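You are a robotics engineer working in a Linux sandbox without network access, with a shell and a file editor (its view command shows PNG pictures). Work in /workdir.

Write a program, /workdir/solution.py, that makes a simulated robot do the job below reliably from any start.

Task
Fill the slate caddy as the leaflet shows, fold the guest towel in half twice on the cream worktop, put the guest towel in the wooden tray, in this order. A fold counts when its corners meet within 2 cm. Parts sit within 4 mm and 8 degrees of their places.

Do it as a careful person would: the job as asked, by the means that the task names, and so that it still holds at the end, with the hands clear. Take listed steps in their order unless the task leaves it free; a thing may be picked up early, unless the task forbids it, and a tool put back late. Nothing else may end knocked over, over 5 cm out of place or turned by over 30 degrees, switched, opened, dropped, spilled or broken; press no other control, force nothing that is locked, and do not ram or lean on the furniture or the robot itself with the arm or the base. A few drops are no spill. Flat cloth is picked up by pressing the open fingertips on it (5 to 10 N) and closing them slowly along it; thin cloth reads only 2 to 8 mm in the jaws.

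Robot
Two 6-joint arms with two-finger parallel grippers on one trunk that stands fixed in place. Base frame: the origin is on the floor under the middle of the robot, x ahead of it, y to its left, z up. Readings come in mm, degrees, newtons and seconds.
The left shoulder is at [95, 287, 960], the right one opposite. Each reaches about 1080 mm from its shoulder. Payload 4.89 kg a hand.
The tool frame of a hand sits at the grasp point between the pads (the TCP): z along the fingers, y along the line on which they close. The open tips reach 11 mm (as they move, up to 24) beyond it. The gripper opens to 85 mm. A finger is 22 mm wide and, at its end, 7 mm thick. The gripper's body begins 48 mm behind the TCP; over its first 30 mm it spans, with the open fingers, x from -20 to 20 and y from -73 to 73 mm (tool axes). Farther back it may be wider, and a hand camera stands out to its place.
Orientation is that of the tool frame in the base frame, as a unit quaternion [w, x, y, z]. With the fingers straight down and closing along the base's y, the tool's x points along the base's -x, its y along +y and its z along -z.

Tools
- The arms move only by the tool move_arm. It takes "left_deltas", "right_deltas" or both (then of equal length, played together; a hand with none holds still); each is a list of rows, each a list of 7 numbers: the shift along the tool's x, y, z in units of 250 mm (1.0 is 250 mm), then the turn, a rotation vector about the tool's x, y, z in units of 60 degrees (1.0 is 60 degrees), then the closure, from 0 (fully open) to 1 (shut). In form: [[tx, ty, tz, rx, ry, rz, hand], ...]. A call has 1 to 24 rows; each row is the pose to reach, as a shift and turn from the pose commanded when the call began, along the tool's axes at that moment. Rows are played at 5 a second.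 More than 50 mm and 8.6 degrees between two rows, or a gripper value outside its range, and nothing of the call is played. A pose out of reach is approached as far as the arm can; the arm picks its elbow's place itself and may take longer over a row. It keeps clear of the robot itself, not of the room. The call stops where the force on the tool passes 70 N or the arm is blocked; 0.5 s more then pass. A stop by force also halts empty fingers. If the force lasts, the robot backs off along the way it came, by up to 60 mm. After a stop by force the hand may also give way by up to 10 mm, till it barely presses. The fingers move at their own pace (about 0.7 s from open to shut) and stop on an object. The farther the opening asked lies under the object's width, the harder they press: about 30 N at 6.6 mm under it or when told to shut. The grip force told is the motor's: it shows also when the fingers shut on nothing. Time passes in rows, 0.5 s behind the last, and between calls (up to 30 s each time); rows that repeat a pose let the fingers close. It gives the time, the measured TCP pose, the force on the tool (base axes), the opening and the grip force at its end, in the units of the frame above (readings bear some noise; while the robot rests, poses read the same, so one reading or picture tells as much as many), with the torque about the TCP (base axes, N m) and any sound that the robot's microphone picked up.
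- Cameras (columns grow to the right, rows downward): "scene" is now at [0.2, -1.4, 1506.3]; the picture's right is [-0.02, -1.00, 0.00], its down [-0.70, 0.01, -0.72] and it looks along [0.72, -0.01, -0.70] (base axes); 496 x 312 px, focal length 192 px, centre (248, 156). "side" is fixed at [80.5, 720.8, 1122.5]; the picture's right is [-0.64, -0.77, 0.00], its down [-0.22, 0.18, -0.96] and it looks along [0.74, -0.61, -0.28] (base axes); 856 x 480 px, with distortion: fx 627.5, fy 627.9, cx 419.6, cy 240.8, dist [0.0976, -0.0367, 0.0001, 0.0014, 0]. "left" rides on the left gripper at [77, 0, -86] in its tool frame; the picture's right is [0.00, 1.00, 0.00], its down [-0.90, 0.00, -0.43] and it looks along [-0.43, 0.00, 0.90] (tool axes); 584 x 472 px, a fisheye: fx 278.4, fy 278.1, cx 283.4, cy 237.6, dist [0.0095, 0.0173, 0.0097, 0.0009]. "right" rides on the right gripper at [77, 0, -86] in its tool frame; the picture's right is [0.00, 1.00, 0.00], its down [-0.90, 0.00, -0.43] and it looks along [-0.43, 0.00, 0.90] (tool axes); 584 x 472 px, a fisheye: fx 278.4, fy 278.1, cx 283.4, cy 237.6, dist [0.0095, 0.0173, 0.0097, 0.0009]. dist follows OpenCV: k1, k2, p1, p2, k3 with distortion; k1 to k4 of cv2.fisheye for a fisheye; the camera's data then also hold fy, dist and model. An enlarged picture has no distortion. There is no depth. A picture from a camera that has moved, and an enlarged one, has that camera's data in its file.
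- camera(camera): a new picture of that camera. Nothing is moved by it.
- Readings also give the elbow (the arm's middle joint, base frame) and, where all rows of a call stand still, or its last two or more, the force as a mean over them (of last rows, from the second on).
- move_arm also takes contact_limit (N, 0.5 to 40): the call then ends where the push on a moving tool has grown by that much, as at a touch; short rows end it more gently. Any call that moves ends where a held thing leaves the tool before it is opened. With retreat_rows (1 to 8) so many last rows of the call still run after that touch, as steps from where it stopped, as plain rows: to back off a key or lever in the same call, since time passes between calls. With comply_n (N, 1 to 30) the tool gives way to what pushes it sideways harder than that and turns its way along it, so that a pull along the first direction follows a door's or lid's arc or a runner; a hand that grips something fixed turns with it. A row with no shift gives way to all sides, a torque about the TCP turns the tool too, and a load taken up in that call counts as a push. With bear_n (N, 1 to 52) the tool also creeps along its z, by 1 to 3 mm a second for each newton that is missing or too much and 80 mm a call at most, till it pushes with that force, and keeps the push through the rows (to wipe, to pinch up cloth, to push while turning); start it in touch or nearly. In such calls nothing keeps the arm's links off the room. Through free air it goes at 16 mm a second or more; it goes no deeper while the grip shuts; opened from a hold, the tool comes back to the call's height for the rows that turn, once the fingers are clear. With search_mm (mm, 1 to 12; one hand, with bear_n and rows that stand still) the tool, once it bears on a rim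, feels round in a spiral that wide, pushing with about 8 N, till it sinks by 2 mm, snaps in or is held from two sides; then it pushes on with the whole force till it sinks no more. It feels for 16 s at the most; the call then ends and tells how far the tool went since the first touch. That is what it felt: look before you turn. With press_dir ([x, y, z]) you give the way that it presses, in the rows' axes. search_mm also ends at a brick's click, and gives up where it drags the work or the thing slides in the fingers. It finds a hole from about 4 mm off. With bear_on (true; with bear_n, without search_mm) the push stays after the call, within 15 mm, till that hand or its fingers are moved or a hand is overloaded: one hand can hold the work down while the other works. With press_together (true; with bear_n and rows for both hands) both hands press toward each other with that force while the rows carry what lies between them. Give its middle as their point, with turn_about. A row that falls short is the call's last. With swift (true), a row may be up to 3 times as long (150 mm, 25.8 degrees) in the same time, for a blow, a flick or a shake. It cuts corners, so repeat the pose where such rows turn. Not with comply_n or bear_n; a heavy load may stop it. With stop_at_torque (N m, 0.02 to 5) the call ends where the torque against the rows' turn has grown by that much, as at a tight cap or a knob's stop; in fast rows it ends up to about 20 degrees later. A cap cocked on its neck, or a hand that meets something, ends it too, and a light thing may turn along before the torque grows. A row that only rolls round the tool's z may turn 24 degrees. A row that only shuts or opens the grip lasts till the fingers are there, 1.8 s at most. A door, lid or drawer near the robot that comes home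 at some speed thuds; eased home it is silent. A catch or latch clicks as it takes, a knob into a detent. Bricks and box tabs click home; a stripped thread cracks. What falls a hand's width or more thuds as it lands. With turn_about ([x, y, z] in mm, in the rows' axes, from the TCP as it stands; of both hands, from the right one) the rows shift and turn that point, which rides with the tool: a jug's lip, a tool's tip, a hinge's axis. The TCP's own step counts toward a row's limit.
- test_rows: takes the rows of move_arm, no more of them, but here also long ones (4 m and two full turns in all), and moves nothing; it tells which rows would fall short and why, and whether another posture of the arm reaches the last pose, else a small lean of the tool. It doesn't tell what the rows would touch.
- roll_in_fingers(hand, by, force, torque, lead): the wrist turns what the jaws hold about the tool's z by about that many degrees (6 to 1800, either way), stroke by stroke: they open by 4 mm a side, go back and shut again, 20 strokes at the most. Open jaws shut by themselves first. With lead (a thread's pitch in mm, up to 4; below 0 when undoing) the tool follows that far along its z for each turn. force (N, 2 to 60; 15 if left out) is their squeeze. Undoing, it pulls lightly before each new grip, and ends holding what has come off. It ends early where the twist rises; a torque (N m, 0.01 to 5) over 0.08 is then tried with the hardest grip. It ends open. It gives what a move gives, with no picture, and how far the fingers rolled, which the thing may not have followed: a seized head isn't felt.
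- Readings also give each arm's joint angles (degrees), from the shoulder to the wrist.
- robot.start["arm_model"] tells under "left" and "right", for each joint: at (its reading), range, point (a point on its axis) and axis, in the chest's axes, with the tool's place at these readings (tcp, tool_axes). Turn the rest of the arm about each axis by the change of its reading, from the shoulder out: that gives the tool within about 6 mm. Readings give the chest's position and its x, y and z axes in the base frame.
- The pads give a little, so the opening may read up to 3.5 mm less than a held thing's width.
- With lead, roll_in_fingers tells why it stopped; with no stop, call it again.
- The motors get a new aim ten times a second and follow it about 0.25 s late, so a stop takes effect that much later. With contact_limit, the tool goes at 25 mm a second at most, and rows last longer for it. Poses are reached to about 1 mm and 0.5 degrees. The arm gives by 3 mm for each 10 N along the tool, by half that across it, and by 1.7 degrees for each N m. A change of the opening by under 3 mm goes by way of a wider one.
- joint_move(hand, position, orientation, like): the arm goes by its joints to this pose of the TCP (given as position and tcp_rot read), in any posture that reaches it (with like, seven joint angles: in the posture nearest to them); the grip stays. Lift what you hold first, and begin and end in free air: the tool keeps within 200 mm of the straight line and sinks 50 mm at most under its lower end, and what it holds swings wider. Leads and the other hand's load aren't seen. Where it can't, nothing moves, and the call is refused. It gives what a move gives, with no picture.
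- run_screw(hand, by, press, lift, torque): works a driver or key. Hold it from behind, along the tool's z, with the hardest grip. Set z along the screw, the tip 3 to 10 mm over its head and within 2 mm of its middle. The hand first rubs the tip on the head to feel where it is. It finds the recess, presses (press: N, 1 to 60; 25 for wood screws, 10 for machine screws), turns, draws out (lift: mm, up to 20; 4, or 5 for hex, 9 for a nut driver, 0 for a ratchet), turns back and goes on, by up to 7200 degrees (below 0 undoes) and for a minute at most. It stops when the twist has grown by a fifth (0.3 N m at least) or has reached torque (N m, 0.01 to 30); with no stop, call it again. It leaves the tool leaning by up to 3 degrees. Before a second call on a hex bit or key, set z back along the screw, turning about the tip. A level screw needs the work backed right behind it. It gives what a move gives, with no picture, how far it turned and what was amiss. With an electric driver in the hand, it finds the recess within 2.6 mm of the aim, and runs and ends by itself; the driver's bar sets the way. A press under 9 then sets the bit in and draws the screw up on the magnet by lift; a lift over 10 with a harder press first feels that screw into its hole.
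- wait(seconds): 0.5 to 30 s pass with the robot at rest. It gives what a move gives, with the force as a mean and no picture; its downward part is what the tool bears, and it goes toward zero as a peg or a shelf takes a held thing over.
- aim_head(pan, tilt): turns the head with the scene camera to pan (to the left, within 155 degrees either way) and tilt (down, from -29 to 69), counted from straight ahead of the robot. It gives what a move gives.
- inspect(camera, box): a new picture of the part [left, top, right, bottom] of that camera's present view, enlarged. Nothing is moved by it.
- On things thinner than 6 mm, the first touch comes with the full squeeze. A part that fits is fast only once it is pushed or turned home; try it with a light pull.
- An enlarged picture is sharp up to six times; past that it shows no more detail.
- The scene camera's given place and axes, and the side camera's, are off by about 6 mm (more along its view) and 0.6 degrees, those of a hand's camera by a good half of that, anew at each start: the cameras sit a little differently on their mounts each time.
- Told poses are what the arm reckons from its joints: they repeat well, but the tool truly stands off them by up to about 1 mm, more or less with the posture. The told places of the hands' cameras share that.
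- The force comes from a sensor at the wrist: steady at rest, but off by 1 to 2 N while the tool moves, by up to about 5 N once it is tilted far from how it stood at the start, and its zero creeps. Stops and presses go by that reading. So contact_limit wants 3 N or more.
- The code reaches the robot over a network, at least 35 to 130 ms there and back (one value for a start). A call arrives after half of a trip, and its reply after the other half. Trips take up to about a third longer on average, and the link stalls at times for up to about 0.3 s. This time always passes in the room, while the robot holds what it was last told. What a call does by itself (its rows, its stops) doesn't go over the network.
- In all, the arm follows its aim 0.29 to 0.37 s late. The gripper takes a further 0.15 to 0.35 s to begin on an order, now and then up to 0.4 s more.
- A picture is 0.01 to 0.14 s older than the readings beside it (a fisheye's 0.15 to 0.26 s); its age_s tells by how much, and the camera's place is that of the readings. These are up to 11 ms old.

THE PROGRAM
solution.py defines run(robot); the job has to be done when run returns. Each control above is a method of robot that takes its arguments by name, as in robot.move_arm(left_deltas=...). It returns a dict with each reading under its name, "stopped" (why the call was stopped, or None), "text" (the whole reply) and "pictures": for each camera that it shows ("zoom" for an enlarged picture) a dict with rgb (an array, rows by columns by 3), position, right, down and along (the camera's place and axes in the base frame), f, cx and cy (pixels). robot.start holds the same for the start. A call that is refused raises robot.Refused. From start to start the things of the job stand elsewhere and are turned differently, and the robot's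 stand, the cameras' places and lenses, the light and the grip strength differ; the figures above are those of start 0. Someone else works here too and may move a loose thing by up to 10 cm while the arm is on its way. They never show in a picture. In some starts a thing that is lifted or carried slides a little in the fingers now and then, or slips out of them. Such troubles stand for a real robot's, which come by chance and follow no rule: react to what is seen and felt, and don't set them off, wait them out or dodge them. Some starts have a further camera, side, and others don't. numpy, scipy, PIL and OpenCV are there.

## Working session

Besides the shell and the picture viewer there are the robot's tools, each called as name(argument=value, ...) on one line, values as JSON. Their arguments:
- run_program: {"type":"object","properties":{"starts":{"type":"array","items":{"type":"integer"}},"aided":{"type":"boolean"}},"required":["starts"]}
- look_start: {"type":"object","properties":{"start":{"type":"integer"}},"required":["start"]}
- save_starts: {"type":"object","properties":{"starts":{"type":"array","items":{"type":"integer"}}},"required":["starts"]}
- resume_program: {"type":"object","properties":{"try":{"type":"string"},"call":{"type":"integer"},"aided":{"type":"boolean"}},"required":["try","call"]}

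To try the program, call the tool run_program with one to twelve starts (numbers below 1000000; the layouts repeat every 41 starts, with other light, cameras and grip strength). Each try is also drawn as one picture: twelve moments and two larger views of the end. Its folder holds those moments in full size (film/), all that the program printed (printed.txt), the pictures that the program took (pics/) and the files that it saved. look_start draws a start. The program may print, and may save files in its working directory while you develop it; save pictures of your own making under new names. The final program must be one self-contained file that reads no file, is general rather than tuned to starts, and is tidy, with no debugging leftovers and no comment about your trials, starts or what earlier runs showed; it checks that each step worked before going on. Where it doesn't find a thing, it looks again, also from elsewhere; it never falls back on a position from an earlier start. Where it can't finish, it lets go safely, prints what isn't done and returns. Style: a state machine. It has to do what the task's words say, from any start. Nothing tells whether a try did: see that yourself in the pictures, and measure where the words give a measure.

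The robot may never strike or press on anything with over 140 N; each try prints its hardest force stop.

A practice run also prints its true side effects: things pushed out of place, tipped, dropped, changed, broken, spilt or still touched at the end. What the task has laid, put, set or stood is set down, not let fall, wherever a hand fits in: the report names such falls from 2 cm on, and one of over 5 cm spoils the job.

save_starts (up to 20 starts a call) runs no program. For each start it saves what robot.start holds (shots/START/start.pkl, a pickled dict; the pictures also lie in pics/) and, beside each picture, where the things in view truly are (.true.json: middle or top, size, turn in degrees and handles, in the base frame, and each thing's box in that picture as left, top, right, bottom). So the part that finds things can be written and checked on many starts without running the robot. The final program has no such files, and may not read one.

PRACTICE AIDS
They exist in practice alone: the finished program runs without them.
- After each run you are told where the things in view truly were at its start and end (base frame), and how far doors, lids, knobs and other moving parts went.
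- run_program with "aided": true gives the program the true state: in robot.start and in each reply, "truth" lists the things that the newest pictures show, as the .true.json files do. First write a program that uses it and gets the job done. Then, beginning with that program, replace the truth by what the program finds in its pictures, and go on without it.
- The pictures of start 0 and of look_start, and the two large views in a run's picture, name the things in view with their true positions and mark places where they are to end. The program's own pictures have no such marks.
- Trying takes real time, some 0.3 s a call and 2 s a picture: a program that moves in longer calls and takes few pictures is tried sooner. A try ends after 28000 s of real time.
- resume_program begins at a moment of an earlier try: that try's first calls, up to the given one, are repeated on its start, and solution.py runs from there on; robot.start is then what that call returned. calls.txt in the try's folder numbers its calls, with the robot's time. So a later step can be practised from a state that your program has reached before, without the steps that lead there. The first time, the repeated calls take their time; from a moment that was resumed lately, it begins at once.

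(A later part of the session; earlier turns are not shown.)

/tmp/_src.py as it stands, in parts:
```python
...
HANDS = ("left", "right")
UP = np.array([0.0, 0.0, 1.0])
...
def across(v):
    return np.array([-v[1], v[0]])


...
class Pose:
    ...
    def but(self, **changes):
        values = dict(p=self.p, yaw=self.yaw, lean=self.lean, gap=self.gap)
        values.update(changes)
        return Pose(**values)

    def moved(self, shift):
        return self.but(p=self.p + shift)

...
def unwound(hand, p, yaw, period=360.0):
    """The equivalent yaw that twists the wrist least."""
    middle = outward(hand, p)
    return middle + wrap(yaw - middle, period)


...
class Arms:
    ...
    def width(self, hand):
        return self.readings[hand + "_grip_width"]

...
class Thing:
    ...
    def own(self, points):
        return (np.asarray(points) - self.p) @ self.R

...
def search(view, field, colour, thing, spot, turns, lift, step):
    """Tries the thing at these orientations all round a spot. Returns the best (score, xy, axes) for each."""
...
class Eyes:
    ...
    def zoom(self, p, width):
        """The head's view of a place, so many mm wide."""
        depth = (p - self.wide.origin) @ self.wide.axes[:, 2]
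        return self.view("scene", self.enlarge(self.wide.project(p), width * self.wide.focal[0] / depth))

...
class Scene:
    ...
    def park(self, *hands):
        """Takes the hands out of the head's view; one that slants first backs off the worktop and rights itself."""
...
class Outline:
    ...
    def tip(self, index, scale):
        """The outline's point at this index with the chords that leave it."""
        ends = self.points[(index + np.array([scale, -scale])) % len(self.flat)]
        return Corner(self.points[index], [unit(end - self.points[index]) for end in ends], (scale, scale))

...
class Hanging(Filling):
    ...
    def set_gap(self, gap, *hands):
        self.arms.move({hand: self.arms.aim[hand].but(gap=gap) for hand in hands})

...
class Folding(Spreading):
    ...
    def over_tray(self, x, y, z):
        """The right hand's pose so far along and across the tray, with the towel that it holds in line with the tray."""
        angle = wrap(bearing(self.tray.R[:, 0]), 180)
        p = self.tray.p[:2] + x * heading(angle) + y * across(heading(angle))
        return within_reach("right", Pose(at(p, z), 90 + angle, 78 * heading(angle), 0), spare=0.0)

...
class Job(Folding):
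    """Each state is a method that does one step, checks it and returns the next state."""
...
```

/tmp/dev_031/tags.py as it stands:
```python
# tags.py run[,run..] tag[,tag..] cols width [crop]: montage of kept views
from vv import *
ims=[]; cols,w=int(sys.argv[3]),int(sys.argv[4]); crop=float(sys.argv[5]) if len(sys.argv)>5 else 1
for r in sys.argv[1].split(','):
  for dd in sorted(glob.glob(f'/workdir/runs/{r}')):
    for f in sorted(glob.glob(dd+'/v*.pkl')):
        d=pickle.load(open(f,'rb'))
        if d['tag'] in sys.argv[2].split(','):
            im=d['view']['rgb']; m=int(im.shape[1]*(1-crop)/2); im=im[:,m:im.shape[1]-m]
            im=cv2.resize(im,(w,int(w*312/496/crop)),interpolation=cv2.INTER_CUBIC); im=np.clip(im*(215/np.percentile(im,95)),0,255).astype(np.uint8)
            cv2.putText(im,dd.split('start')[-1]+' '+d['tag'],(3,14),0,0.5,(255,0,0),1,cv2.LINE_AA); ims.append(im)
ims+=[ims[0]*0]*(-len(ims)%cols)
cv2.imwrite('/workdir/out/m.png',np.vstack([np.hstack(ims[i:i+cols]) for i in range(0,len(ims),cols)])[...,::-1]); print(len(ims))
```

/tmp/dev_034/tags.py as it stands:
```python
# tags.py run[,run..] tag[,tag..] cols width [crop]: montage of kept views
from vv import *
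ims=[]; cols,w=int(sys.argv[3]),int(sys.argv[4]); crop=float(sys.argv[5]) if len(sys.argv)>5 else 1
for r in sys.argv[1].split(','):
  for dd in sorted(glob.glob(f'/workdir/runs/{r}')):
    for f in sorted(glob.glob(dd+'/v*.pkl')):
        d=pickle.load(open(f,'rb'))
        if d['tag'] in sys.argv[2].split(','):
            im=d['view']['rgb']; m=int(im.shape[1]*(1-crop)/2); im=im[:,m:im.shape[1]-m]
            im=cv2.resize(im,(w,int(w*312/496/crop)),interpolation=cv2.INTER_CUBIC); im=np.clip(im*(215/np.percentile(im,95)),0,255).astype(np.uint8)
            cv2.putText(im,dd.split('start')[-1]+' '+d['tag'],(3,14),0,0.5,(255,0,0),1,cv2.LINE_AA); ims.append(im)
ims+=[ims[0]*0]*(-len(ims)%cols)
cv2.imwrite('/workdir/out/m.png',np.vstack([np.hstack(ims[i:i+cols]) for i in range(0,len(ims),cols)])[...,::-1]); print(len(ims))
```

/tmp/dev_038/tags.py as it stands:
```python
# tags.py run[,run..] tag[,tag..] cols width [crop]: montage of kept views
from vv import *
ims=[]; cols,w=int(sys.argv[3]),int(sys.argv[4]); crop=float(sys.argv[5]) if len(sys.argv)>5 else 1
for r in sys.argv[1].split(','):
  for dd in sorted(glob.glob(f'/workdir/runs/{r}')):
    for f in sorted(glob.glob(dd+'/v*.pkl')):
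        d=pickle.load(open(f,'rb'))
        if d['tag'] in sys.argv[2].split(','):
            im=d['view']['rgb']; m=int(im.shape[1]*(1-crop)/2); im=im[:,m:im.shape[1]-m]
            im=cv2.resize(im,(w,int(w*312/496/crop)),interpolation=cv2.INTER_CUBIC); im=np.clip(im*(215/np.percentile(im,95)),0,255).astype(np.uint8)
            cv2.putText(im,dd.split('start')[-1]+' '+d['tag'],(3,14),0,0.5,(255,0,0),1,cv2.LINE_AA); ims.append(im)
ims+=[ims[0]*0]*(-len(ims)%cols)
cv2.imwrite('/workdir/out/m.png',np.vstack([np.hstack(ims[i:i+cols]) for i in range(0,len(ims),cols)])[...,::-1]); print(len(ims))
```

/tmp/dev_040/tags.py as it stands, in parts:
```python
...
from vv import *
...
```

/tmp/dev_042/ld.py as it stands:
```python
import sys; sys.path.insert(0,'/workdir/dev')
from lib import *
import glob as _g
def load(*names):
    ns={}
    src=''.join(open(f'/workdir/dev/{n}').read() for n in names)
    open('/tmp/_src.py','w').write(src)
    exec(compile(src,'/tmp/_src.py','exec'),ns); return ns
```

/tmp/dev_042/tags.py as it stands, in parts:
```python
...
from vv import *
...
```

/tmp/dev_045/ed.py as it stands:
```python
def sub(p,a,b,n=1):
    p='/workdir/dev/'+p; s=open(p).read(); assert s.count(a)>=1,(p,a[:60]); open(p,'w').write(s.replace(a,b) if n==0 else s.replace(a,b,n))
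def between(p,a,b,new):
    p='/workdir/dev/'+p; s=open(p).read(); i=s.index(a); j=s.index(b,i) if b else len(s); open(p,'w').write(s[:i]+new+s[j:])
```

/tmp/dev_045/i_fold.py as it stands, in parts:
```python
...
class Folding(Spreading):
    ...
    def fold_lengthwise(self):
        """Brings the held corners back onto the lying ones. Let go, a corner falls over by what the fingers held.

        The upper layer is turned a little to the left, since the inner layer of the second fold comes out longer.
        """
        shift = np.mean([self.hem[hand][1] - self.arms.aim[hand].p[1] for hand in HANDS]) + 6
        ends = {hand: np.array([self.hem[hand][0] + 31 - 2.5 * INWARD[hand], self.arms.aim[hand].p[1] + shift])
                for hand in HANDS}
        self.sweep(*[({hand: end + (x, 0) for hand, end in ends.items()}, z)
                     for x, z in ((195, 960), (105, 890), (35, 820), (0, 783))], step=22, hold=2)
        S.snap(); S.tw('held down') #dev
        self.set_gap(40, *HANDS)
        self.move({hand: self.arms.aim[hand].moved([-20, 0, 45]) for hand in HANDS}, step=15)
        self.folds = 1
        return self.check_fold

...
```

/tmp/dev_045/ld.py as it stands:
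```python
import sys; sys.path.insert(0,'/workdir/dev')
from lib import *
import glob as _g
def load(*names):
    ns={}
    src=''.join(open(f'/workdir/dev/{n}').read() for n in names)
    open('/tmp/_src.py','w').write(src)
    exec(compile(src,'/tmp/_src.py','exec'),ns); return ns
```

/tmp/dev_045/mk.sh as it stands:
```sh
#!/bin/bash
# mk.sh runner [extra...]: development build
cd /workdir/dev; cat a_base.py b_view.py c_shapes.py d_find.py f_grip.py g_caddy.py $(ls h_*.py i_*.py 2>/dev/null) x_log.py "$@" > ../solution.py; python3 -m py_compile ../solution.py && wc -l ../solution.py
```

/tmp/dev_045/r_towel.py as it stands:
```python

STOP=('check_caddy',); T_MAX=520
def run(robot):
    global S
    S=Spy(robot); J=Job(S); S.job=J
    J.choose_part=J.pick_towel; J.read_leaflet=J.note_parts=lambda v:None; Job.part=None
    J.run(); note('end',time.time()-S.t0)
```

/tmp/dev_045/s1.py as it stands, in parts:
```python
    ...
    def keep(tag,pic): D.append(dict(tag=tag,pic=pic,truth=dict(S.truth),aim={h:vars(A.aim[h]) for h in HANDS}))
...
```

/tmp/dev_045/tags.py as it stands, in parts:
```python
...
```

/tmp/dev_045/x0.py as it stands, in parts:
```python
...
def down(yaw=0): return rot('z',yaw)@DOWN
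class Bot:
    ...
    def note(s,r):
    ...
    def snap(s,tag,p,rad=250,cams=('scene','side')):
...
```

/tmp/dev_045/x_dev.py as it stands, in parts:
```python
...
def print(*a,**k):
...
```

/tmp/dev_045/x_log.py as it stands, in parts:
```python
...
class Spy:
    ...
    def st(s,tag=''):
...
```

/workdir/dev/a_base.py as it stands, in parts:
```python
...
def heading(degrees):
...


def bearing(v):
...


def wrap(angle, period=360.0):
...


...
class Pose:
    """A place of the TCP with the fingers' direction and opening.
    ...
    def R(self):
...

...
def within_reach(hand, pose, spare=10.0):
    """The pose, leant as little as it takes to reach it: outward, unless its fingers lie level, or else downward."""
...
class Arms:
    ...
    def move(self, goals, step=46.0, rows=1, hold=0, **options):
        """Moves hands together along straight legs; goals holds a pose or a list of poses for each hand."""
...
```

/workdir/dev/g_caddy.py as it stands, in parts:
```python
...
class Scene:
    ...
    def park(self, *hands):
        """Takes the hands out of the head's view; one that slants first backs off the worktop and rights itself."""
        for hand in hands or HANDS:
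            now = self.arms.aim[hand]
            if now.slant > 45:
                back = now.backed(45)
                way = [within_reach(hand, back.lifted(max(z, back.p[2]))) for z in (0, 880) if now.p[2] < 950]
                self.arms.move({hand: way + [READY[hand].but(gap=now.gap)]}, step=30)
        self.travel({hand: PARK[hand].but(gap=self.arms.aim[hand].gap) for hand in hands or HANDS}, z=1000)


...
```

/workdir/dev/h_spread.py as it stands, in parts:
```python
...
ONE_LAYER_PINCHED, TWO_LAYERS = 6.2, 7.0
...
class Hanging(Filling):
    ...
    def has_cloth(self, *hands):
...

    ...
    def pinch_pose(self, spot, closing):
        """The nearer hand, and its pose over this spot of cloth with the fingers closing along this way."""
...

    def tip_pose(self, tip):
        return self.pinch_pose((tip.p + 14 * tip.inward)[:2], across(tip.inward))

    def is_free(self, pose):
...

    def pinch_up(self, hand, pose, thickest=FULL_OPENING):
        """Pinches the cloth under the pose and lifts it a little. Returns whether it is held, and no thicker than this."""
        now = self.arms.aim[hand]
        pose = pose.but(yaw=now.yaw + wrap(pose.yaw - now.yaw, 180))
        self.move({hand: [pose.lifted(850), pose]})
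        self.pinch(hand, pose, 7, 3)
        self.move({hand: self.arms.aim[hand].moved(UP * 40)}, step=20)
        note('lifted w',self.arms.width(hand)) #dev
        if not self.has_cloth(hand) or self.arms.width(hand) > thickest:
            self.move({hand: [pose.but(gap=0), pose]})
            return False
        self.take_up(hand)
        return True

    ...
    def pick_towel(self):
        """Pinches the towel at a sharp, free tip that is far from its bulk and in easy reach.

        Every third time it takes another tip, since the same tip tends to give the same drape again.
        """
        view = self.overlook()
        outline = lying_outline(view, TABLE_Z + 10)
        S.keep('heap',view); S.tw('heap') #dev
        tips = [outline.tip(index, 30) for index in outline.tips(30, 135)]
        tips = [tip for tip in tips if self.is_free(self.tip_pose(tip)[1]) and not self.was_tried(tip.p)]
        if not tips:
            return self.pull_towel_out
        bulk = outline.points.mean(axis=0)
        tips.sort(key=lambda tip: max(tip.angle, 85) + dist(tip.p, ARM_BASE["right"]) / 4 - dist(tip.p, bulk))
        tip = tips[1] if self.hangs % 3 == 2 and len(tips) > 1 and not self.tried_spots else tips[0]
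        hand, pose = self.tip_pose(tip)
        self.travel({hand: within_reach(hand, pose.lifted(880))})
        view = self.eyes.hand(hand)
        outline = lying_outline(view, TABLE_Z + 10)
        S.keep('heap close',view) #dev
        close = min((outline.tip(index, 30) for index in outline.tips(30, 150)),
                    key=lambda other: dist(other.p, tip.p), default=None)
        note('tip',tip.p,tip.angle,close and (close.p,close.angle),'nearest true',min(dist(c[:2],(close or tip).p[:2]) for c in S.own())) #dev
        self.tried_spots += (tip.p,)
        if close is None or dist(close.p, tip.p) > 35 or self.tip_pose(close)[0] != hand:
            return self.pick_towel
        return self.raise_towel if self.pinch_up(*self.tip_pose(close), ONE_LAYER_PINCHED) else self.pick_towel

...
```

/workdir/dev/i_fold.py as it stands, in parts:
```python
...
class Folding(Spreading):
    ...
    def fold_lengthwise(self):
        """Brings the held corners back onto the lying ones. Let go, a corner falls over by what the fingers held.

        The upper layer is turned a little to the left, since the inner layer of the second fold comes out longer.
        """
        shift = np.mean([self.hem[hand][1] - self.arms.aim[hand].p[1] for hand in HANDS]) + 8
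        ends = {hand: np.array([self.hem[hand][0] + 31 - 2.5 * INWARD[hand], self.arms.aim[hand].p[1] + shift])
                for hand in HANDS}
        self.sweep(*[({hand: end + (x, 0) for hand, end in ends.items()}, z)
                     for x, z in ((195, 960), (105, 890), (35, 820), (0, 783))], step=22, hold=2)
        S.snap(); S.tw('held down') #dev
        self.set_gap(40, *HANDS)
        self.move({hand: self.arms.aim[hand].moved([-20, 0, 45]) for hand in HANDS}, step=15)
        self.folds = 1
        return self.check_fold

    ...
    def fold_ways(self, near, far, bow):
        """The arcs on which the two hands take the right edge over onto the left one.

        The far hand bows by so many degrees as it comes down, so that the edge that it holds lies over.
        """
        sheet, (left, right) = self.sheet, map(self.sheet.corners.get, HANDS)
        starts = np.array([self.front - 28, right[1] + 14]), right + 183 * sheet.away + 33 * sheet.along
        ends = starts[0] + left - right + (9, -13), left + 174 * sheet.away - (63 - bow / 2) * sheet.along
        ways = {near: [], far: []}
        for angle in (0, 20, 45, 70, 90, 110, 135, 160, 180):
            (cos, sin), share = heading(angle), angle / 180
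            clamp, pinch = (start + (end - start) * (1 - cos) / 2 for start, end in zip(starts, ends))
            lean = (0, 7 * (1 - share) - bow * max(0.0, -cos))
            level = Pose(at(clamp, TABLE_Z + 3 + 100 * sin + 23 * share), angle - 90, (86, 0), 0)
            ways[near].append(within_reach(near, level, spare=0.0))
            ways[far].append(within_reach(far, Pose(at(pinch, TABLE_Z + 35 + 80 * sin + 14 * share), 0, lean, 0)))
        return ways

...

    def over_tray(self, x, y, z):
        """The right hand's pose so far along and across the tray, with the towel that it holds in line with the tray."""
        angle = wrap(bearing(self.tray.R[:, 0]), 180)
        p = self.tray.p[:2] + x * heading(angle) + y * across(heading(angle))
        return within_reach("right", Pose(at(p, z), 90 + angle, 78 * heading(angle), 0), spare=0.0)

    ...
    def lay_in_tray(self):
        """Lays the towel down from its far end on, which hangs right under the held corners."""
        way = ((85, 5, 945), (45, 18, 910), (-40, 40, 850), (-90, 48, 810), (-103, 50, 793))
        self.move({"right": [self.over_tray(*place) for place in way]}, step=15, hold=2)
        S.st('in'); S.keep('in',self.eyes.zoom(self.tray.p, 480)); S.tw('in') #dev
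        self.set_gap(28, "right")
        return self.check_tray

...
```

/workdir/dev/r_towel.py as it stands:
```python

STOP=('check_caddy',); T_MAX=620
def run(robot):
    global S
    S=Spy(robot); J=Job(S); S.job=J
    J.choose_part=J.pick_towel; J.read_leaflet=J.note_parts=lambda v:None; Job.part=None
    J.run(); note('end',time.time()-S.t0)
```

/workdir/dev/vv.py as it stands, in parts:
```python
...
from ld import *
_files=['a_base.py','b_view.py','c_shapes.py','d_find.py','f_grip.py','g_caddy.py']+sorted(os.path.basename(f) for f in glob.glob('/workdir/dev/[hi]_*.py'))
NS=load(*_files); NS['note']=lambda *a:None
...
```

```bash
cd /workdir; cat > /tmp/f3.py <<'E'
import sys,re,glob,numpy as np
for f in sorted(sum((glob.glob(f'/workdir/runs/{r}_*/log.txt') for r in sys.argv[1:]),[])):
    L=open(f).read().split('\n'); ks=[i for i,l in enumerate(L) if 'STATE stow_towel' in l]
    if not ks: continue
    k=ks[-1]; get=lambda l:np.array(eval(re.search(r'(\[\[.*\]\]) open',l)[1].replace(' ',',')),float)
    try:
        before=get([l for l in L[:k] if 'towel sheet' in l][-1])
        held=get([l for l in L[k:] if 'towel in' in l][0]); after=get([l for l in L[k:] if 'towel sheet' in l][0])
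    except IndexError: continue
    o=np.argsort(before[:,2]); P=np.array(eval(re.findall(r'r (\[[^\]]*\]) F',[l for l in L[k:] if '] in l' in l][0])[0]),float)
    C=np.array(eval(re.findall(r'r (\[[^\]]*\]) F',[l for l in L[k:] if '] clamp l' in l][0])[0]),float)
    fm=lambda C,ref:' '.join(f'({x:3.0f},{y:3.0f})' for x,y,z in C[o]-ref)
    print(f.split('/')[-2].replace('_start',':').ljust(7),fm(before,C),'| held',fm(held,P),'z',(held[o]-P)[:,2].astype(int),'| after',fm(after,P))
E
python3 /tmp/f3.py 045 049; dev/py dev/tags.py '049_start36,049_start49,049_start57,049_start66' over,in 4 450
```

```text
045:17  (  7,  8) (  7, 12) (  8, 14) (  6,  6) | held (  7,  9) (  8, 12) ( 10, 14) (  7,  6) z [-5 -3 -1  2] | after ( -1, 15) (  1, 18) (  1, 17) ( -5,  6)
045:24  (  5, 14) (  7, 16) (  5, 18) (  5, 14) | held (  6, 13) (  7, 16) (  6, 17) (  6, 14) z [-6 -4 -1  2] | after ( -3, 19) (  0, 21) ( -5, 18) ( -8, 10)
045:39  (  8, 16) ( 11, 18) (  7, 17) (  3, 10) | held (  7, 16) ( 11, 18) (  8, 17) (  3, 10) z [-6 -4 -1  2] | after ( -2, 18) (  3, 20) ( -2, 18) (-11,  6)
045:5   (  9,  9) ( 10, 12) (  7, 12) (  5,  3) | held ( 10,  8) ( 12, 11) (  8, 11) (  7,  3) z [-5 -4  0  2] | after ( -1, 15) (  0, 13) ( -7, 11) (-12, -3)
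045:55  (  6,  8) (  5, 10) ( 11, 15) (  3,  3) | held (  7,  9) (  5, 11) ( 13, 15) (  4,  3) z [-5 -3 -2  1] | after ( -2, 14) ( -4, 12) (  3, 18) ( -4,  5)
049:19  (  9,  1) ( 13,  8) (  9, 10) ( 13, 22) | held ( 10,  3) ( 14,  9) ( 11, 11) ( 14, 23) z [-5 -4 -2 -2] | after (  5, 14) (  8, 11) (  0, 13) ( -1, 19)
049:36  (  7,  6) ( 11, 14) (  5, 13) (  3,  7) | held (  7,  6) ( 11, 14) (  6, 14) (  4,  7) z [-6 -4 -1  1] | after ( -5, 12) (  2, 18) ( -6, 15) (-11,  3)
049:44  (  8,  3) ( 12,  9) ( 17, 17) ( 14, 15) | held (  9,  4) ( 14,  9) ( 18, 18) ( 14, 16) z [-5 -4 -3 -1] | after ( -1,  6) (  4,  9) (  7, 17) ( -2,  8)
049:49  (  8, -1) (  9,  4) ( 14, 14) ( 15, 19) | held (  9,  0) ( 10,  5) ( 14, 14) ( 15, 19) z [-5 -3 -3 -2] | after ( -2,  1) (  1,  2) (  6, 14) (  6, 16)
049:53  (  6,  6) ( 12, 13) (  9, 15) (  5, 11) | held (  6,  5) ( 13, 12) ( 11, 15) (  6, 11) z [-4 -3 -1  2] | after ( -1, 17) (  3, 16) ( -2, 17) ( -8,  5)
049:57  (  7, -8) (  9,  3) (  6,  8) ( 12, 20) | held (  8, -8) (  9,  2) (  6,  7) ( 12, 20) z [-4 -4 -2 -2] | after (  2,  3) (  5,  7) (  0, 13) ( -1, 16)
049:61  (  6,  2) ( 10,  8) ( 12, 14) ( 15, 19) | held (  8,  2) ( 11,  8) ( 12, 13) ( 16, 19) z [-4 -3 -2 -1] | after (  1, 11) (  4, 13) (  5, 16) (  7, 18)
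049:66  (  6,  5) ( 12, 10) ( 10, 14) (  8,  7) | held (  6,  4) ( 13,  9) ( 12, 13) (  9,  6) z [-5 -4 -2  1] | after ( -3,  9) (  2, 10) ( -3, 12) ( -8, -1)
049:74  (  9, -3) ( 14,  1) ( 15, 15) ( 13, 14) | held ( 11, -1) ( 16,  2) ( 17, 15) ( 14, 15) z [-6 -6 -5 -3] | after (  4,  5) ( 10,  6) ( 12, 21) (  5, 14)
049:76  (  4,  7) ( 10, 17) ( -2, 15) (  4, 21) | held (  4,  8) ( 10, 17) ( -2, 16) (  5, 21) z [-5 -5  0  1] | after ( -4,  7) (  7, 21) ( -4, 22) (  1, 24)
049:81  (  9,  2) (  9,  9) ( 13, 13) (  9,  3) | held ( 10,  2) ( 11,  8) ( 15, 12) ( 11,  3) z [-5 -3 -2  0] | after (  0,  8) (  0, 10) (  3, 13) ( -3,  0)
8
```

View /workdir/out/m.png

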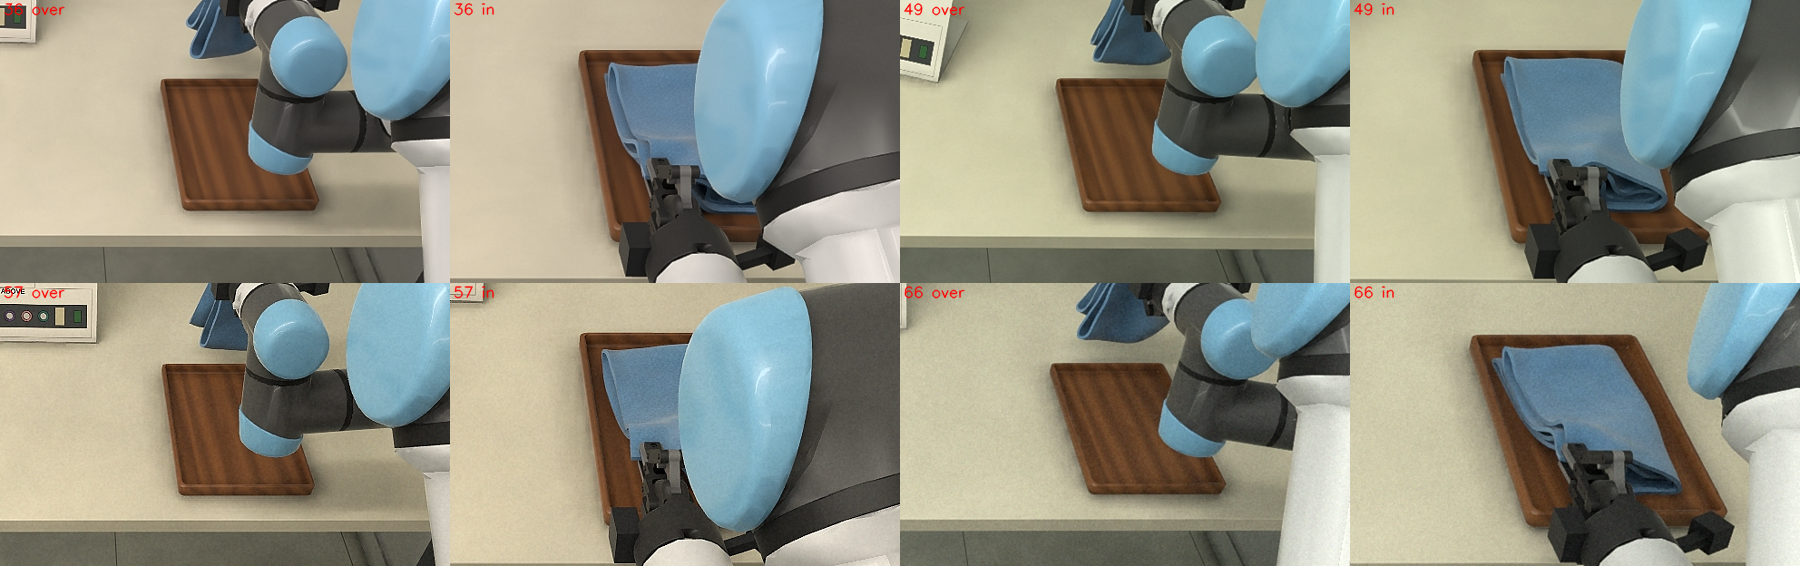

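```bash
cd /workdir/dev; grep -n "STATE \(lay_in_tray\|fold_across\|fold_lengthwise\)" ../runs/049_start{36,49,57}/log.txt; cat > r_tray.py <<'E'

STOP=('check_tray',); T_MAX=1500
VAR=[[(-103,52,793,78,0),(-103,62,793,78,0)],
     [(-100,52,795,70,0),(-98,56,784,56,0)],
     [(-98,52,795,65,0),(-94,58,779,44,0)],
     [(-103,52,795,78,15),(-103,58,795,78,35)],
     [(-100,52,795,70,10),(-98,60,786,56,25)]]
def run(robot):
    global S
    import os
    S=Spy(robot); J=Job(S); S.job=J
    k=int(open('/tmp/var').read()); open('/tmp/var','w').write(str(k+1))
    def over(x,y,z,slant=78,roll=0):
        P=J.over_tray(x,y,z); a=wrap(bearing(J.tray.R[:,0]),180)
        return within_reach('right',Pose(P.p,90+a+roll*ROLL,slant*heading(a),0),spare=0.0)
    def lay():
        way=[(85,5,945),(45,18,910),(-40,40,850),(-90,48,810)]+VAR[k%len(VAR)]
        J.move({"right":[over(*p) for p in way]},step=15,hold=2)
        S.snap(); S.st('in'); C=S.own(); o=np.argsort(C[:,2]); a=C[o]
        J.set_gap(26,'right'); S.snap(); b=S.own()[o]; J.park('right'); S.keep('in',J.eyes.zoom(J.tray.p,480)); c=S.own()[o]
        print('VAR',k%len(VAR),*[(x[1:]-x[0])[:,:2].astype(int).tolist() for x in (a,b,c)],'at',(c.mean(0)-J.tray.p).round(),'z',c[:,2])
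        return J.check_tray
    lay.__name__='lay_in_tray'; J.lay_in_tray=lay
    J.run()
ROLL=1
E
python3 - <<'E'
import sys; sys.path.insert(0,'.')
from ld import load
G=load('a_base.py'); G=G if isinstance(G,dict) else vars(G)
for r in (0,30): print(r,G['Pose']([0,0,0],90+r,(78,0)).R.round(2).T)
E
echo 0 > /tmp/var; ./mk.sh r_tray.py
```

```text
../runs/049_start36/log.txt:50:[83 158s] STATE fold_lengthwise
../runs/049_start36/log.txt:62:[102 191s] STATE fold_across
../runs/049_start36/log.txt:78:[132 264s] STATE lay_in_tray
../runs/049_start49/log.txt:56:[95 168s] STATE fold_lengthwise
../runs/049_start49/log.txt:68:[114 201s] STATE fold_across
../runs/049_start49/log.txt:84:[143 271s] STATE lay_in_tray
../runs/049_start57/log.txt:62:[106 178s] STATE fold_lengthwise
../runs/049_start57/log.txt:74:[126 210s] STATE fold_across
../runs/049_start57/log.txt:90:[156 281s] STATE lay_in_tray
0 [[-0.   -1.   -0.  ]
 [-0.21  0.   -0.98]
 [ 0.98  0.   -0.21]]
30 [[ 0.1  -0.87  0.49]
 [-0.18 -0.5  -0.85]
 [ 0.98  0.   -0.21]]
2756 ../solution.py
```

resume_program(try="049_start36", call=132, aided=true)

```text
start 36: the program ran to its end; ended at 283 s after 10 calls; force stops 0; side effects: none; picture: runs/050_start36/film.png
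truly, at the start (base frame, mm): slate caddy middle [773.0, 243.0, 753.0], turned 92.0 degrees; mini shampoo middle [717.0, 436.0, 780.0], turned 140.0 degrees; mini conditioner middle [743.0, 522.0, 780.0], turned 175.0 degrees; mini lotion middle [814.0, 436.0, 780.0], turned -38.0 degrees; mini shower gel middle [761.0, 612.0, 780.0], turned -86.0 degrees; guest soap middle [927.0, 340.0, 770.0], turned -162.0 degrees; dental kit middle [963.0, 547.0, 782.0], turned 5.0 degrees; guest towel middle [759.0, 0.0, 761.0], its own corners [[821.0, 61.0, 743.0], [706.0, -6.0, 743.0], [659.0, -82.0, 746.0], [856.0, 8.0, 743.0]], 26% lying open; cream worktop top [955.0, 50.0, 740.0], turned -90.0 degrees; towel tray top [770.0, -285.0, 746.0], turned -90.0 degrees; wooden tray middle [770.0, -285.0, 751.0], turned -90.0 degrees
truly, at the end (base frame, mm): slate caddy middle [773.0, 243.0, 753.0], turned 92.0 degrees; mini shampoo middle [717.0, 436.0, 780.0], turned 140.0 degrees; mini conditioner middle [743.0, 522.0, 780.0], turned 175.0 degrees; mini lotion middle [814.0, 436.0, 780.0], turned -38.0 degrees; mini shower gel middle [761.0, 612.0, 780.0], turned -86.0 degrees; guest soap middle [927.0, 340.0, 770.0], turned -162.0 degrees; dental kit middle [963.0, 547.0, 782.0], turned 5.0 degrees; guest towel middle [763.0, -277.0, 757.0], its own corners [[672.0, -203.0, 755.0], [666.0, -208.0, 749.0], [658.0, -219.0, 766.0], [665.0, -207.0, 760.0]], 27% lying open; cream worktop top [955.0, 50.0, 740.0], turned -90.0 degrees; towel tray top [770.0, -284.0, 746.0], turned -90.0 degrees
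VAR 0 [[5, 8], [0, 8], [-2, 1]] [[6, 8], [3, 8], [1, 1]] [[6, 5], [-1, 1], [-8, -11]] at [-105.   78.   18.] z [749. 755. 760. 766.]
```

resume_program(try="049_start36", call=132, aided=true)

```text
start 36: the program ran to its end; ended at 282 s after 10 calls; force stops 0; side effects: none; picture: runs/051_start36/film.png
truly, at the start (base frame, mm): slate caddy middle [773.0, 243.0, 753.0], turned 92.0 degrees; mini shampoo middle [717.0, 436.0, 780.0], turned 140.0 degrees; mini conditioner middle [743.0, 522.0, 780.0], turned 175.0 degrees; mini lotion middle [814.0, 436.0, 780.0], turned -38.0 degrees; mini shower gel middle [761.0, 612.0, 780.0], turned -86.0 degrees; guest soap middle [927.0, 340.0, 770.0], turned -162.0 degrees; dental kit middle [963.0, 547.0, 782.0], turned 5.0 degrees; guest towel middle [759.0, 0.0, 761.0], its own corners [[821.0, 61.0, 743.0], [706.0, -6.0, 743.0], [659.0, -82.0, 746.0], [856.0, 8.0, 743.0]], 26% lying open; cream worktop top [955.0, 50.0, 740.0], turned -90.0 degrees; towel tray top [770.0, -285.0, 746.0], turned -90.0 degrees; wooden tray middle [770.0, -285.0, 751.0], turned -90.0 degrees
truly, at the end (base frame, mm): slate caddy middle [773.0, 243.0, 753.0], turned 92.0 degrees; mini shampoo middle [717.0, 436.0, 780.0], turned 140.0 degrees; mini conditioner middle [743.0, 522.0, 780.0], turned 175.0 degrees; mini lotion middle [814.0, 436.0, 780.0], turned -38.0 degrees; mini shower gel middle [761.0, 612.0, 780.0], turned -86.0 degrees; guest soap middle [927.0, 340.0, 770.0], turned -162.0 degrees; dental kit middle [963.0, 547.0, 782.0], turned 5.0 degrees; guest towel middle [770.0, -281.0, 758.0], its own corners [[674.0, -216.0, 755.0], [668.0, -221.0, 749.0], [664.0, -229.0, 767.0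], [669.0, -218.0, 760.0]], 26% lying open; cream worktop top [955.0, 50.0, 740.0], turned -90.0 degrees; towel tray top [770.0, -285.0, 746.0], turned -90.0 degrees
VAR 1 [[-5, -8], [-2, -1], [-4, -7]] [[-7, -9], [-2, -2], [-3, -9]] [[-6, -5], [-5, -2], [-10, -13]] at [-101.   66.   18.] z [755. 749. 760. 767.]
```

resume_program(try="049_start36", call=132, aided=true)

```text
start 36: the program ran to its end; ended at 281 s after 10 calls; force stops 0; side effects: none; picture: runs/052_start36/film.png
truly, at the start (base frame, mm): slate caddy middle [773.0, 243.0, 753.0], turned 92.0 degrees; mini shampoo middle [717.0, 436.0, 780.0], turned 140.0 degrees; mini conditioner middle [743.0, 522.0, 780.0], turned 175.0 degrees; mini lotion middle [814.0, 436.0, 780.0], turned -38.0 degrees; mini shower gel middle [761.0, 612.0, 780.0], turned -86.0 degrees; guest soap middle [927.0, 340.0, 770.0], turned -162.0 degrees; dental kit middle [963.0, 547.0, 782.0], turned 5.0 degrees; guest towel middle [759.0, 0.0, 761.0], its own corners [[821.0, 61.0, 743.0], [706.0, -6.0, 743.0], [659.0, -82.0, 746.0], [856.0, 8.0, 743.0]], 26% lying open; cream worktop top [955.0, 50.0, 740.0], turned -90.0 degrees; towel tray top [770.0, -285.0, 746.0], turned -90.0 degrees; wooden tray middle [770.0, -285.0, 751.0], turned -90.0 degrees
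truly, at the end (base frame, mm): slate caddy middle [773.0, 243.0, 753.0], turned 92.0 degrees; mini shampoo middle [717.0, 436.0, 780.0], turned 140.0 degrees; mini conditioner middle [743.0, 522.0, 780.0], turned 175.0 degrees; mini lotion middle [814.0, 436.0, 780.0], turned -38.0 degrees; mini shower gel middle [761.0, 612.0, 780.0], turned -86.0 degrees; guest soap middle [927.0, 340.0, 770.0], turned -162.0 degrees; dental kit middle [963.0, 547.0, 782.0], turned 5.0 degrees; guest towel middle [772.0, -281.0, 758.0], its own corners [[675.0, -214.0, 755.0], [670.0, -217.0, 749.0], [667.0, -227.0, 767.0], [671.0, -216.0, 761.0]], 26% lying open; cream worktop top [955.0, 50.0, 740.0], turned -90.0 degrees; towel tray top [770.0, -285.0, 746.0], turned -90.0 degrees
VAR 2 [[-5, -8], [-1, -1], [-2, -7]] [[-7, -7], [-2, 0], [2, -6]] [[-5, -3], [-4, -2], [-8, -13]] at [-99.  68.  18.] z [755. 749. 761. 767.]
```

resume_program(try="049_start36", call=132, aided=true)

```text
start 36: the program ran to its end; ended at 284 s after 11 calls; force stops 0; side effects: none; picture: runs/053_start36/film.png
truly, at the start (base frame, mm): slate caddy middle [773.0, 243.0, 753.0], turned 92.0 degrees; mini shampoo middle [717.0, 436.0, 780.0], turned 140.0 degrees; mini conditioner middle [743.0, 522.0, 780.0], turned 175.0 degrees; mini lotion middle [814.0, 436.0, 780.0], turned -38.0 degrees; mini shower gel middle [761.0, 612.0, 780.0], turned -86.0 degrees; guest soap middle [927.0, 340.0, 770.0], turned -162.0 degrees; dental kit middle [963.0, 547.0, 782.0], turned 5.0 degrees; guest towel middle [759.0, 0.0, 761.0], its own corners [[821.0, 61.0, 743.0], [706.0, -6.0, 743.0], [659.0, -82.0, 746.0], [856.0, 8.0, 743.0]], 26% lying open; cream worktop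 top [955.0, 50.0, 740.0], turned -90.0 degrees; towel tray top [770.0, -285.0, 746.0], turned -90.0 degrees; wooden tray middle [770.0, -285.0, 751.0], turned -90.0 degrees
truly, at the end (base frame, mm): slate caddy middle [773.0, 243.0, 753.0], turned 92.0 degrees; mini shampoo middle [717.0, 436.0, 780.0], turned 140.0 degrees; mini conditioner middle [743.0, 522.0, 780.0], turned 175.0 degrees; mini lotion middle [814.0, 436.0, 780.0], turned -38.0 degrees; mini shower gel middle [761.0, 612.0, 780.0], turned -86.0 degrees; guest soap middle [927.0, 340.0, 770.0], turned -162.0 degrees; dental kit middle [963.0, 547.0, 782.0], turned 5.0 degrees; guest towel middle [711.0, -266.0, 762.0], its own corners [[619.0, -196.0, 772.0], [616.0, -204.0, 763.0], [604.0, -221.0, 782.0], [607.0, -206.0, 777.0]], 27% lying open; cream worktop top [955.0, 50.0, 740.0], turned -90.0 degrees; towel tray top [770.0, -285.0, 746.0], turned -90.0 degrees
VAR 3 [[-3, -8], [-5, 1], [-6, -2]] [[-4, -8], [-3, 3], [-4, 1]] [[-3, -8], [-12, -10], [-15, -25]] at [-158.   80.   34.] z [772. 763. 777. 782.]
```

resume_program(try="049_start36", call=132, aided=true)

```text
start 36: the program ran to its end; ended at 283 s after 10 calls; force stops 0; side effects: none; picture: runs/054_start36/film.png
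truly, at the start (base frame, mm): slate caddy middle [773.0, 243.0, 753.0], turned 92.0 degrees; mini shampoo middle [717.0, 436.0, 780.0], turned 140.0 degrees; mini conditioner middle [743.0, 522.0, 780.0], turned 175.0 degrees; mini lotion middle [814.0, 436.0, 780.0], turned -38.0 degrees; mini shower gel middle [761.0, 612.0, 780.0], turned -86.0 degrees; guest soap middle [927.0, 340.0, 770.0], turned -162.0 degrees; dental kit middle [963.0, 547.0, 782.0], turned 5.0 degrees; guest towel middle [759.0, 0.0, 761.0], its own corners [[821.0, 61.0, 743.0], [706.0, -6.0, 743.0], [659.0, -82.0, 746.0], [856.0, 8.0, 743.0]], 26% lying open; cream worktop top [955.0, 50.0, 740.0], turned -90.0 degrees; towel tray top [770.0, -285.0, 746.0], turned -90.0 degrees; wooden tray middle [770.0, -285.0, 751.0], turned -90.0 degrees
truly, at the end (base frame, mm): slate caddy middle [773.0, 243.0, 753.0], turned 92.0 degrees; mini shampoo middle [717.0, 436.0, 780.0], turned 140.0 degrees; mini conditioner middle [743.0, 522.0, 780.0], turned 175.0 degrees; mini lotion middle [814.0, 436.0, 780.0], turned -38.0 degrees; mini shower gel middle [761.0, 612.0, 780.0], turned -86.0 degrees; guest soap middle [927.0, 340.0, 770.0], turned -162.0 degrees; dental kit middle [963.0, 547.0, 782.0], turned 5.0 degrees; guest towel middle [770.0, -279.0, 757.0], its own corners [[675.0, -211.0, 754.0], [669.0, -217.0, 749.0], [665.0, -221.0, 767.0], [670.0, -212.0, 760.0]], 27% lying open; cream worktop top [955.0, 50.0, 740.0], turned -90.0 degrees; towel tray top [770.0, -285.0, 746.0], turned -90.0 degrees
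VAR 4 [[-2, -8], [-2, 1], [-2, -3]] [[-5, -11], [-2, 1], [2, -2]] [[-6, -6], [-5, -1], [-10, -10]] at [-100.   72.   18.] z [754. 749. 760. 767.]
```

```bash
cd /workdir; grep -h "\] in l" runs/05[0-4]_*/log.txt | cut -c1-200; cd dev; python3 - <<'E'
from ed import *
sub('i_fold.py','''    def over_tray(self, x, y, z):''','''    def over_tray(self, x, y, z, slant=78.0, roll=0.0):''')
sub('i_fold.py','''90 + angle, 78 * heading(angle), 0)''','''90 + angle + roll, slant * heading(angle), 0)''')
sub('i_fold.py','''        """Lays the towel down from its far end on, which hangs right under the held corners."""
        way = ((85, 5, 945), (45, 18, 910), (-40, 40, 850), (-90, 48, 810), (-103, 50, 793))''','''        """Lays the towel down from its far end on, and tips the fingers so that the corners come right down."""
        way = ((85, 5, 945), (45, 16, 910), (-40, 36, 850), (-90, 44, 810), (-98, 48, 795, 66, 6), (-95, 53, 782, 47, 16))''')
sub('i_fold.py','''self.set_gap(28, "right")''','''self.set_gap(26, "right")''')
sub('i_fold.py','''for hand in HANDS]) + 8''','''for hand in HANDS]) + 6''')
sub('i_fold.py','''left - right + (9, -13)''','''left - right + (8, -18)''')
sub('g_caddy.py','''if now.slant > 45:''','''if now.slant > 40:''')
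E
sed -n '/STATE examine_towel/,$p' ../runs/049_start41/log.txt | grep -E "STATE|tip \[|pinch|lifted|STOP|heap \[" | cut -c1-210 | head -40; cd ..; dev/py dev/tags.py '049_start41' heap,'heap close' 6 300
```

```text
[137 272s] in l [300, 740, 1060] F[0.0, 0.1, 0.6] w22.1 r [667, -224, 792] F[1.2, -3.5, 0.8] w8.8
[139 272s] in l [300, 740, 1060] F[0.1, 0.1, 0.8] w22.1 r [672, -230, 784] F[0.9, -2.4, -0.8] w8.8
[139 272s] in l [300, 740, 1060] F[0.2, 0.1, 0.5] w22.1 r [676, -228, 780] F[0.7, -1.9, 1.0] w8.8
[139 272s] in l [300, 740, 1060] F[0.1, 0.4, 1.0] w22.1 r [668, -229, 795] F[0.8, -4.0, -0.8] w8.8
[141 272s] in l [300, 740, 1060] F[0.0, 0.2, 0.8] w22.1 r [672, -226, 786] F[0.8, -2.7, -1.0] w8.8
[89 136s] STATE examine_towel
[95 144s] STATE pick_towel
[99 146s]     towel heap [[834 162 743] [808 -137 749] [797 -148 743] [853 173 743]] open 0.37 top 794.0
[101 151s] tip [793.1 -144.3 750.0] 101.2 [[797.4 -147.3 750.0] 91.0] nearest true 0.83
[104 162s] pinch l [299, 740, 1060] F[-0.3, 0.0, 0.0] w46.4 r [799, -133, 765] F[0.8, 1.2, 7.6] w6.8
[105 164s] lifted w 6.80
[106 165s] STATE pick_towel
[110 171s]     towel heap [[835 159 743] [803 -145 752] [802 -155 748] [852 169 743]] open 0.36 top 793.0
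[112 176s] tip [712.9 -56.3 750.0] 100.1 [[713.4 -57.8 750.0] 95.9] nearest true 125.0
[115 183s] pinch l [300, 740, 1060] F[-0.8, 0.0, 0.0] w46.4 r [728, -58, 768] F[0.4, -1.0, 6.7] w6.5
[116 184s] lifted w 6.50
[117 186s] STATE pick_towel
[121 192s]     towel heap [[825 153 743] [787 -142 751] [785 -157 748] [840 162 743]] open 0.36 top 790.0
[123 198s] tip [778.7 122.3 750.0] 83.1 [[780.7 122.8 750.0] 89.5] nearest true 53.6
[126 209s] pinch l [795, 124, 767] F[-0.1, -0.1, 7.5] w8.5 r [330, -660, 1059] F[0.0, 0.8, 0.8] w50.4
[127 210s] lifted w 8.50
[128 212s] STATE pick_towel
[133 218s]     towel heap [[820 151 743] [787 -142 751] [785 -157 748] [838 163 745]] open 0.37 top 787.0
[135 224s] tip [920.7 153.3 750.0] 108.5 [[907.5 153.5 750.0] 129.5] nearest true 70.2
[138 243s] pinch l [898, 143, 804] F[-1.9, -0.7, 6.6] w41.9 r [330, -660, 1060] F[0.7, -0.1, -0.8] w50.4
[139 244s]   STOP stopped in row 2 (left hand): the held thing left the tool; the commanded pose is now the measured one
  File "solution.py", line 2003, in pinch_up
[139 244s] STATE recover
[139 244s] STATE put_towel_down
[142 254s] STATE examine_towel
[147 255s] STATE pick_towel
[151 258s]     towel heap [[820 151 743] [787 -142 751] [785 -157 748] [838 163 745]] open 0.37 top 787.0
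[154 265s] tip [966.8 31.5 750.0] 111.3 [[944.9 23.1 750.0] 126.8] nearest true 176.0
[157 272s] pinch l [300, 740, 1060] F[-0.3, -0.4, -0.1] w46.1 r [931, 24, 766] F[-1.6, -2.4, 7.4] w2.9
[158 273s] lifted w 2.90
[158 273s] STATE raise_towel
[159 277s] STATE seek_flap
[214 339s] STATE take_flap
[220 354s] STATE seek_flap
[259 409s]   STOP stopped in row 17 (right hand): the held thing left the tool; the commanded pose is now the measured one
[259 409s] STATE drop_towel
[262 418s] STATE examine_towel
[267 420s] STATE pick_towel
[271 422s]     towel heap [[700 -157 750] [723 -119 743] [763 -196 743] [670 -245 630]] open 0.22 top 806.0
[273 428s] tip [750.7 -91.7 750.0] 113.1 [[739.2 -88.1 750.0] 125.5] nearest true 34.9
18
```

View /workdir/out/m.png

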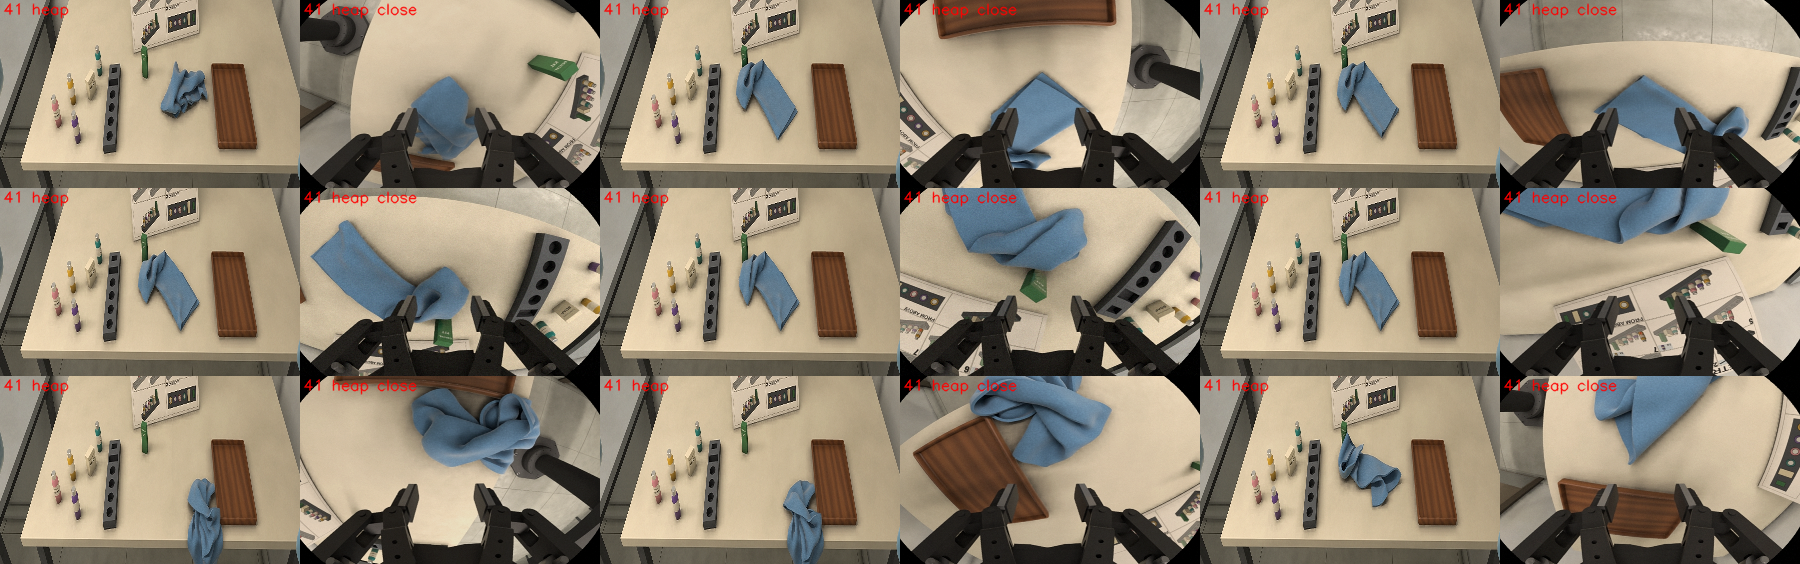

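```bash
cd /workdir/dev; python3 - <<'E'
from ed import *
sub('h_spread.py','''    def tip_pose(self, tip):
        return self.pinch_pose((tip.p + 14 * tip.inward)[:2], across(tip.inward))
''','''    def tip_poses(self, tip):
        """The hand for this tip and two pinches: one across the tip, and one along it that takes only the top layer."""
        hand, pose = self.pinch_pose((tip.p + 14 * tip.inward)[:2], across(tip.inward))
        yaw = unwound(hand, pose.p, pose.yaw + 90, 180)
        return hand, [pose, pose.moved(6 * tip.inward).but(yaw=yaw, gap=40)]
''')
sub('h_spread.py','''if self.is_free(self.tip_pose(tip)[1]) and''','''if self.is_free(self.tip_poses(tip)[1][0]) and''')
sub('h_spread.py','''        hand, pose = self.tip_pose(tip)
''','''        hand, (pose, _) = self.tip_poses(tip)
''')
sub('h_spread.py','''self.tip_pose(close)[0] != hand''','''self.tip_poses(close)[0] != hand''')
sub('h_spread.py','''        return self.raise_towel if self.pinch_up(*self.tip_pose(close), ONE_LAYER_PINCHED) else self.pick_towel''','''        poses = filter(self.is_free, self.tip_poses(close)[1])
        return self.raise_towel if any(self.pinch_up(hand, pose, ONE_LAYER_PINCHED) for pose in poses) else self.pick_towel''')
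sub('h_spread.py','''        self.move({hand: self.arms.aim[hand].moved(UP * 40)}, step=20)
        note('lifted w',self.arms.width(hand)) #dev
        if not self.has_cloth(hand) or self.arms.width(hand) > thickest:
            self.move({hand: [pose.but(gap=0), pose]})
            return False
''','''        if self.arms.width(hand) < thickest:
            self.arms.move({hand: self.arms.aim[hand].moved(UP * 40)}, step=20)
        note('lifted w',self.arms.width(hand)) #dev
        if not self.has_cloth(hand) or self.arms.width(hand) > thickest:
            self.arms.move({hand: self.arms.aim[hand].moved(UP * 10)})
            self.set_gap(pose.gap, hand)
            return False
''')
E
sed -i "s/^STOP=.*/STOP=('check_caddy',); T_MAX=620/" r_towel.py; sed "s/^STOP=.*/STOP=('slide_hem','drop_towel'); T_MAX=620/" r_towel.py > r_pick.py; ./mk.sh r_pick.py; grep -m1 "STATE pick_towel" ../runs/049_start{61,76}/log.txt
```

```text
2744 ../solution.py
../runs/049_start61/log.txt:[22 30s] STATE pick_towel
../runs/049_start76/log.txt:[22 29s] STATE pick_towel
```

resume_program(try="049_start41", call=95, aided=true)

```text
start 41: the program ran to its end; ended at 213 s after 41 calls; force stops 0; side effects: hk towel is still touched; picture: runs/055_start41/film.png
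truly, at the start (base frame, mm): slate caddy middle [807.0, 306.0, 753.0], turned -85.0 degrees; mini shampoo middle [830.0, 526.0, 780.0], turned 172.0 degrees; mini conditioner middle [709.0, 460.0, 780.0], turned 136.0 degrees; mini lotion middle [757.0, 576.0, 780.0], turned -74.0 degrees; mini shower gel middle [936.0, 408.0, 780.0], turned 3.0 degrees; guest soap middle [857.0, 432.0, 770.0], turned -27.0 degrees; dental kit middle [928.0, 143.0, 782.0], turned -108.0 degrees; guest towel middle [853.0, -72.0, 762.0], its own corners [[858.0, 17.0, 743.0], [818.0, -114.0, 743.0], [831.0, -202.0, 752.0], [909.0, -4.0, 744.0]], 25% lying open; cream worktop top [1005.0, 0.0, 740.0], turned -90.0 degrees; towel tray top [820.0, -335.0, 746.0], turned -90.0 degrees; wooden tray middle [820.0, -335.0, 751.0], turned -90.0 degrees
truly, at the end (base frame, mm): slate caddy middle [807.0, 306.0, 753.0], turned -85.0 degrees; mini shampoo middle [830.0, 526.0, 780.0], turned 172.0 degrees; mini conditioner middle [709.0, 460.0, 780.0], turned 136.0 degrees; mini lotion middle [757.0, 576.0, 780.0], turned -74.0 degrees; mini shower gel middle [936.0, 408.0, 780.0], turned 3.0 degrees; guest soap middle [857.0, 432.0, 770.0], turned -27.0 degrees; dental kit middle [929.0, 143.0, 782.0], turned -106.0 degrees; guest towel middle [733.0, -125.0, 1042.0], its own corners [[729.0, -205.0, 852.0], [721.0, -151.0, 1247.0], [714.0, -166.0, 1243.0], [659.0, -103.0, 859.0]], 9% lying open; cream worktop top [1005.0, 0.0, 740.0], turned -90.0 degrees; towel tray top [820.0, -335.0, 746.0], turned -90.0 degrees; leaflet middle [1157.0, 40.0, 873.0], turned -77.0 degrees
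```

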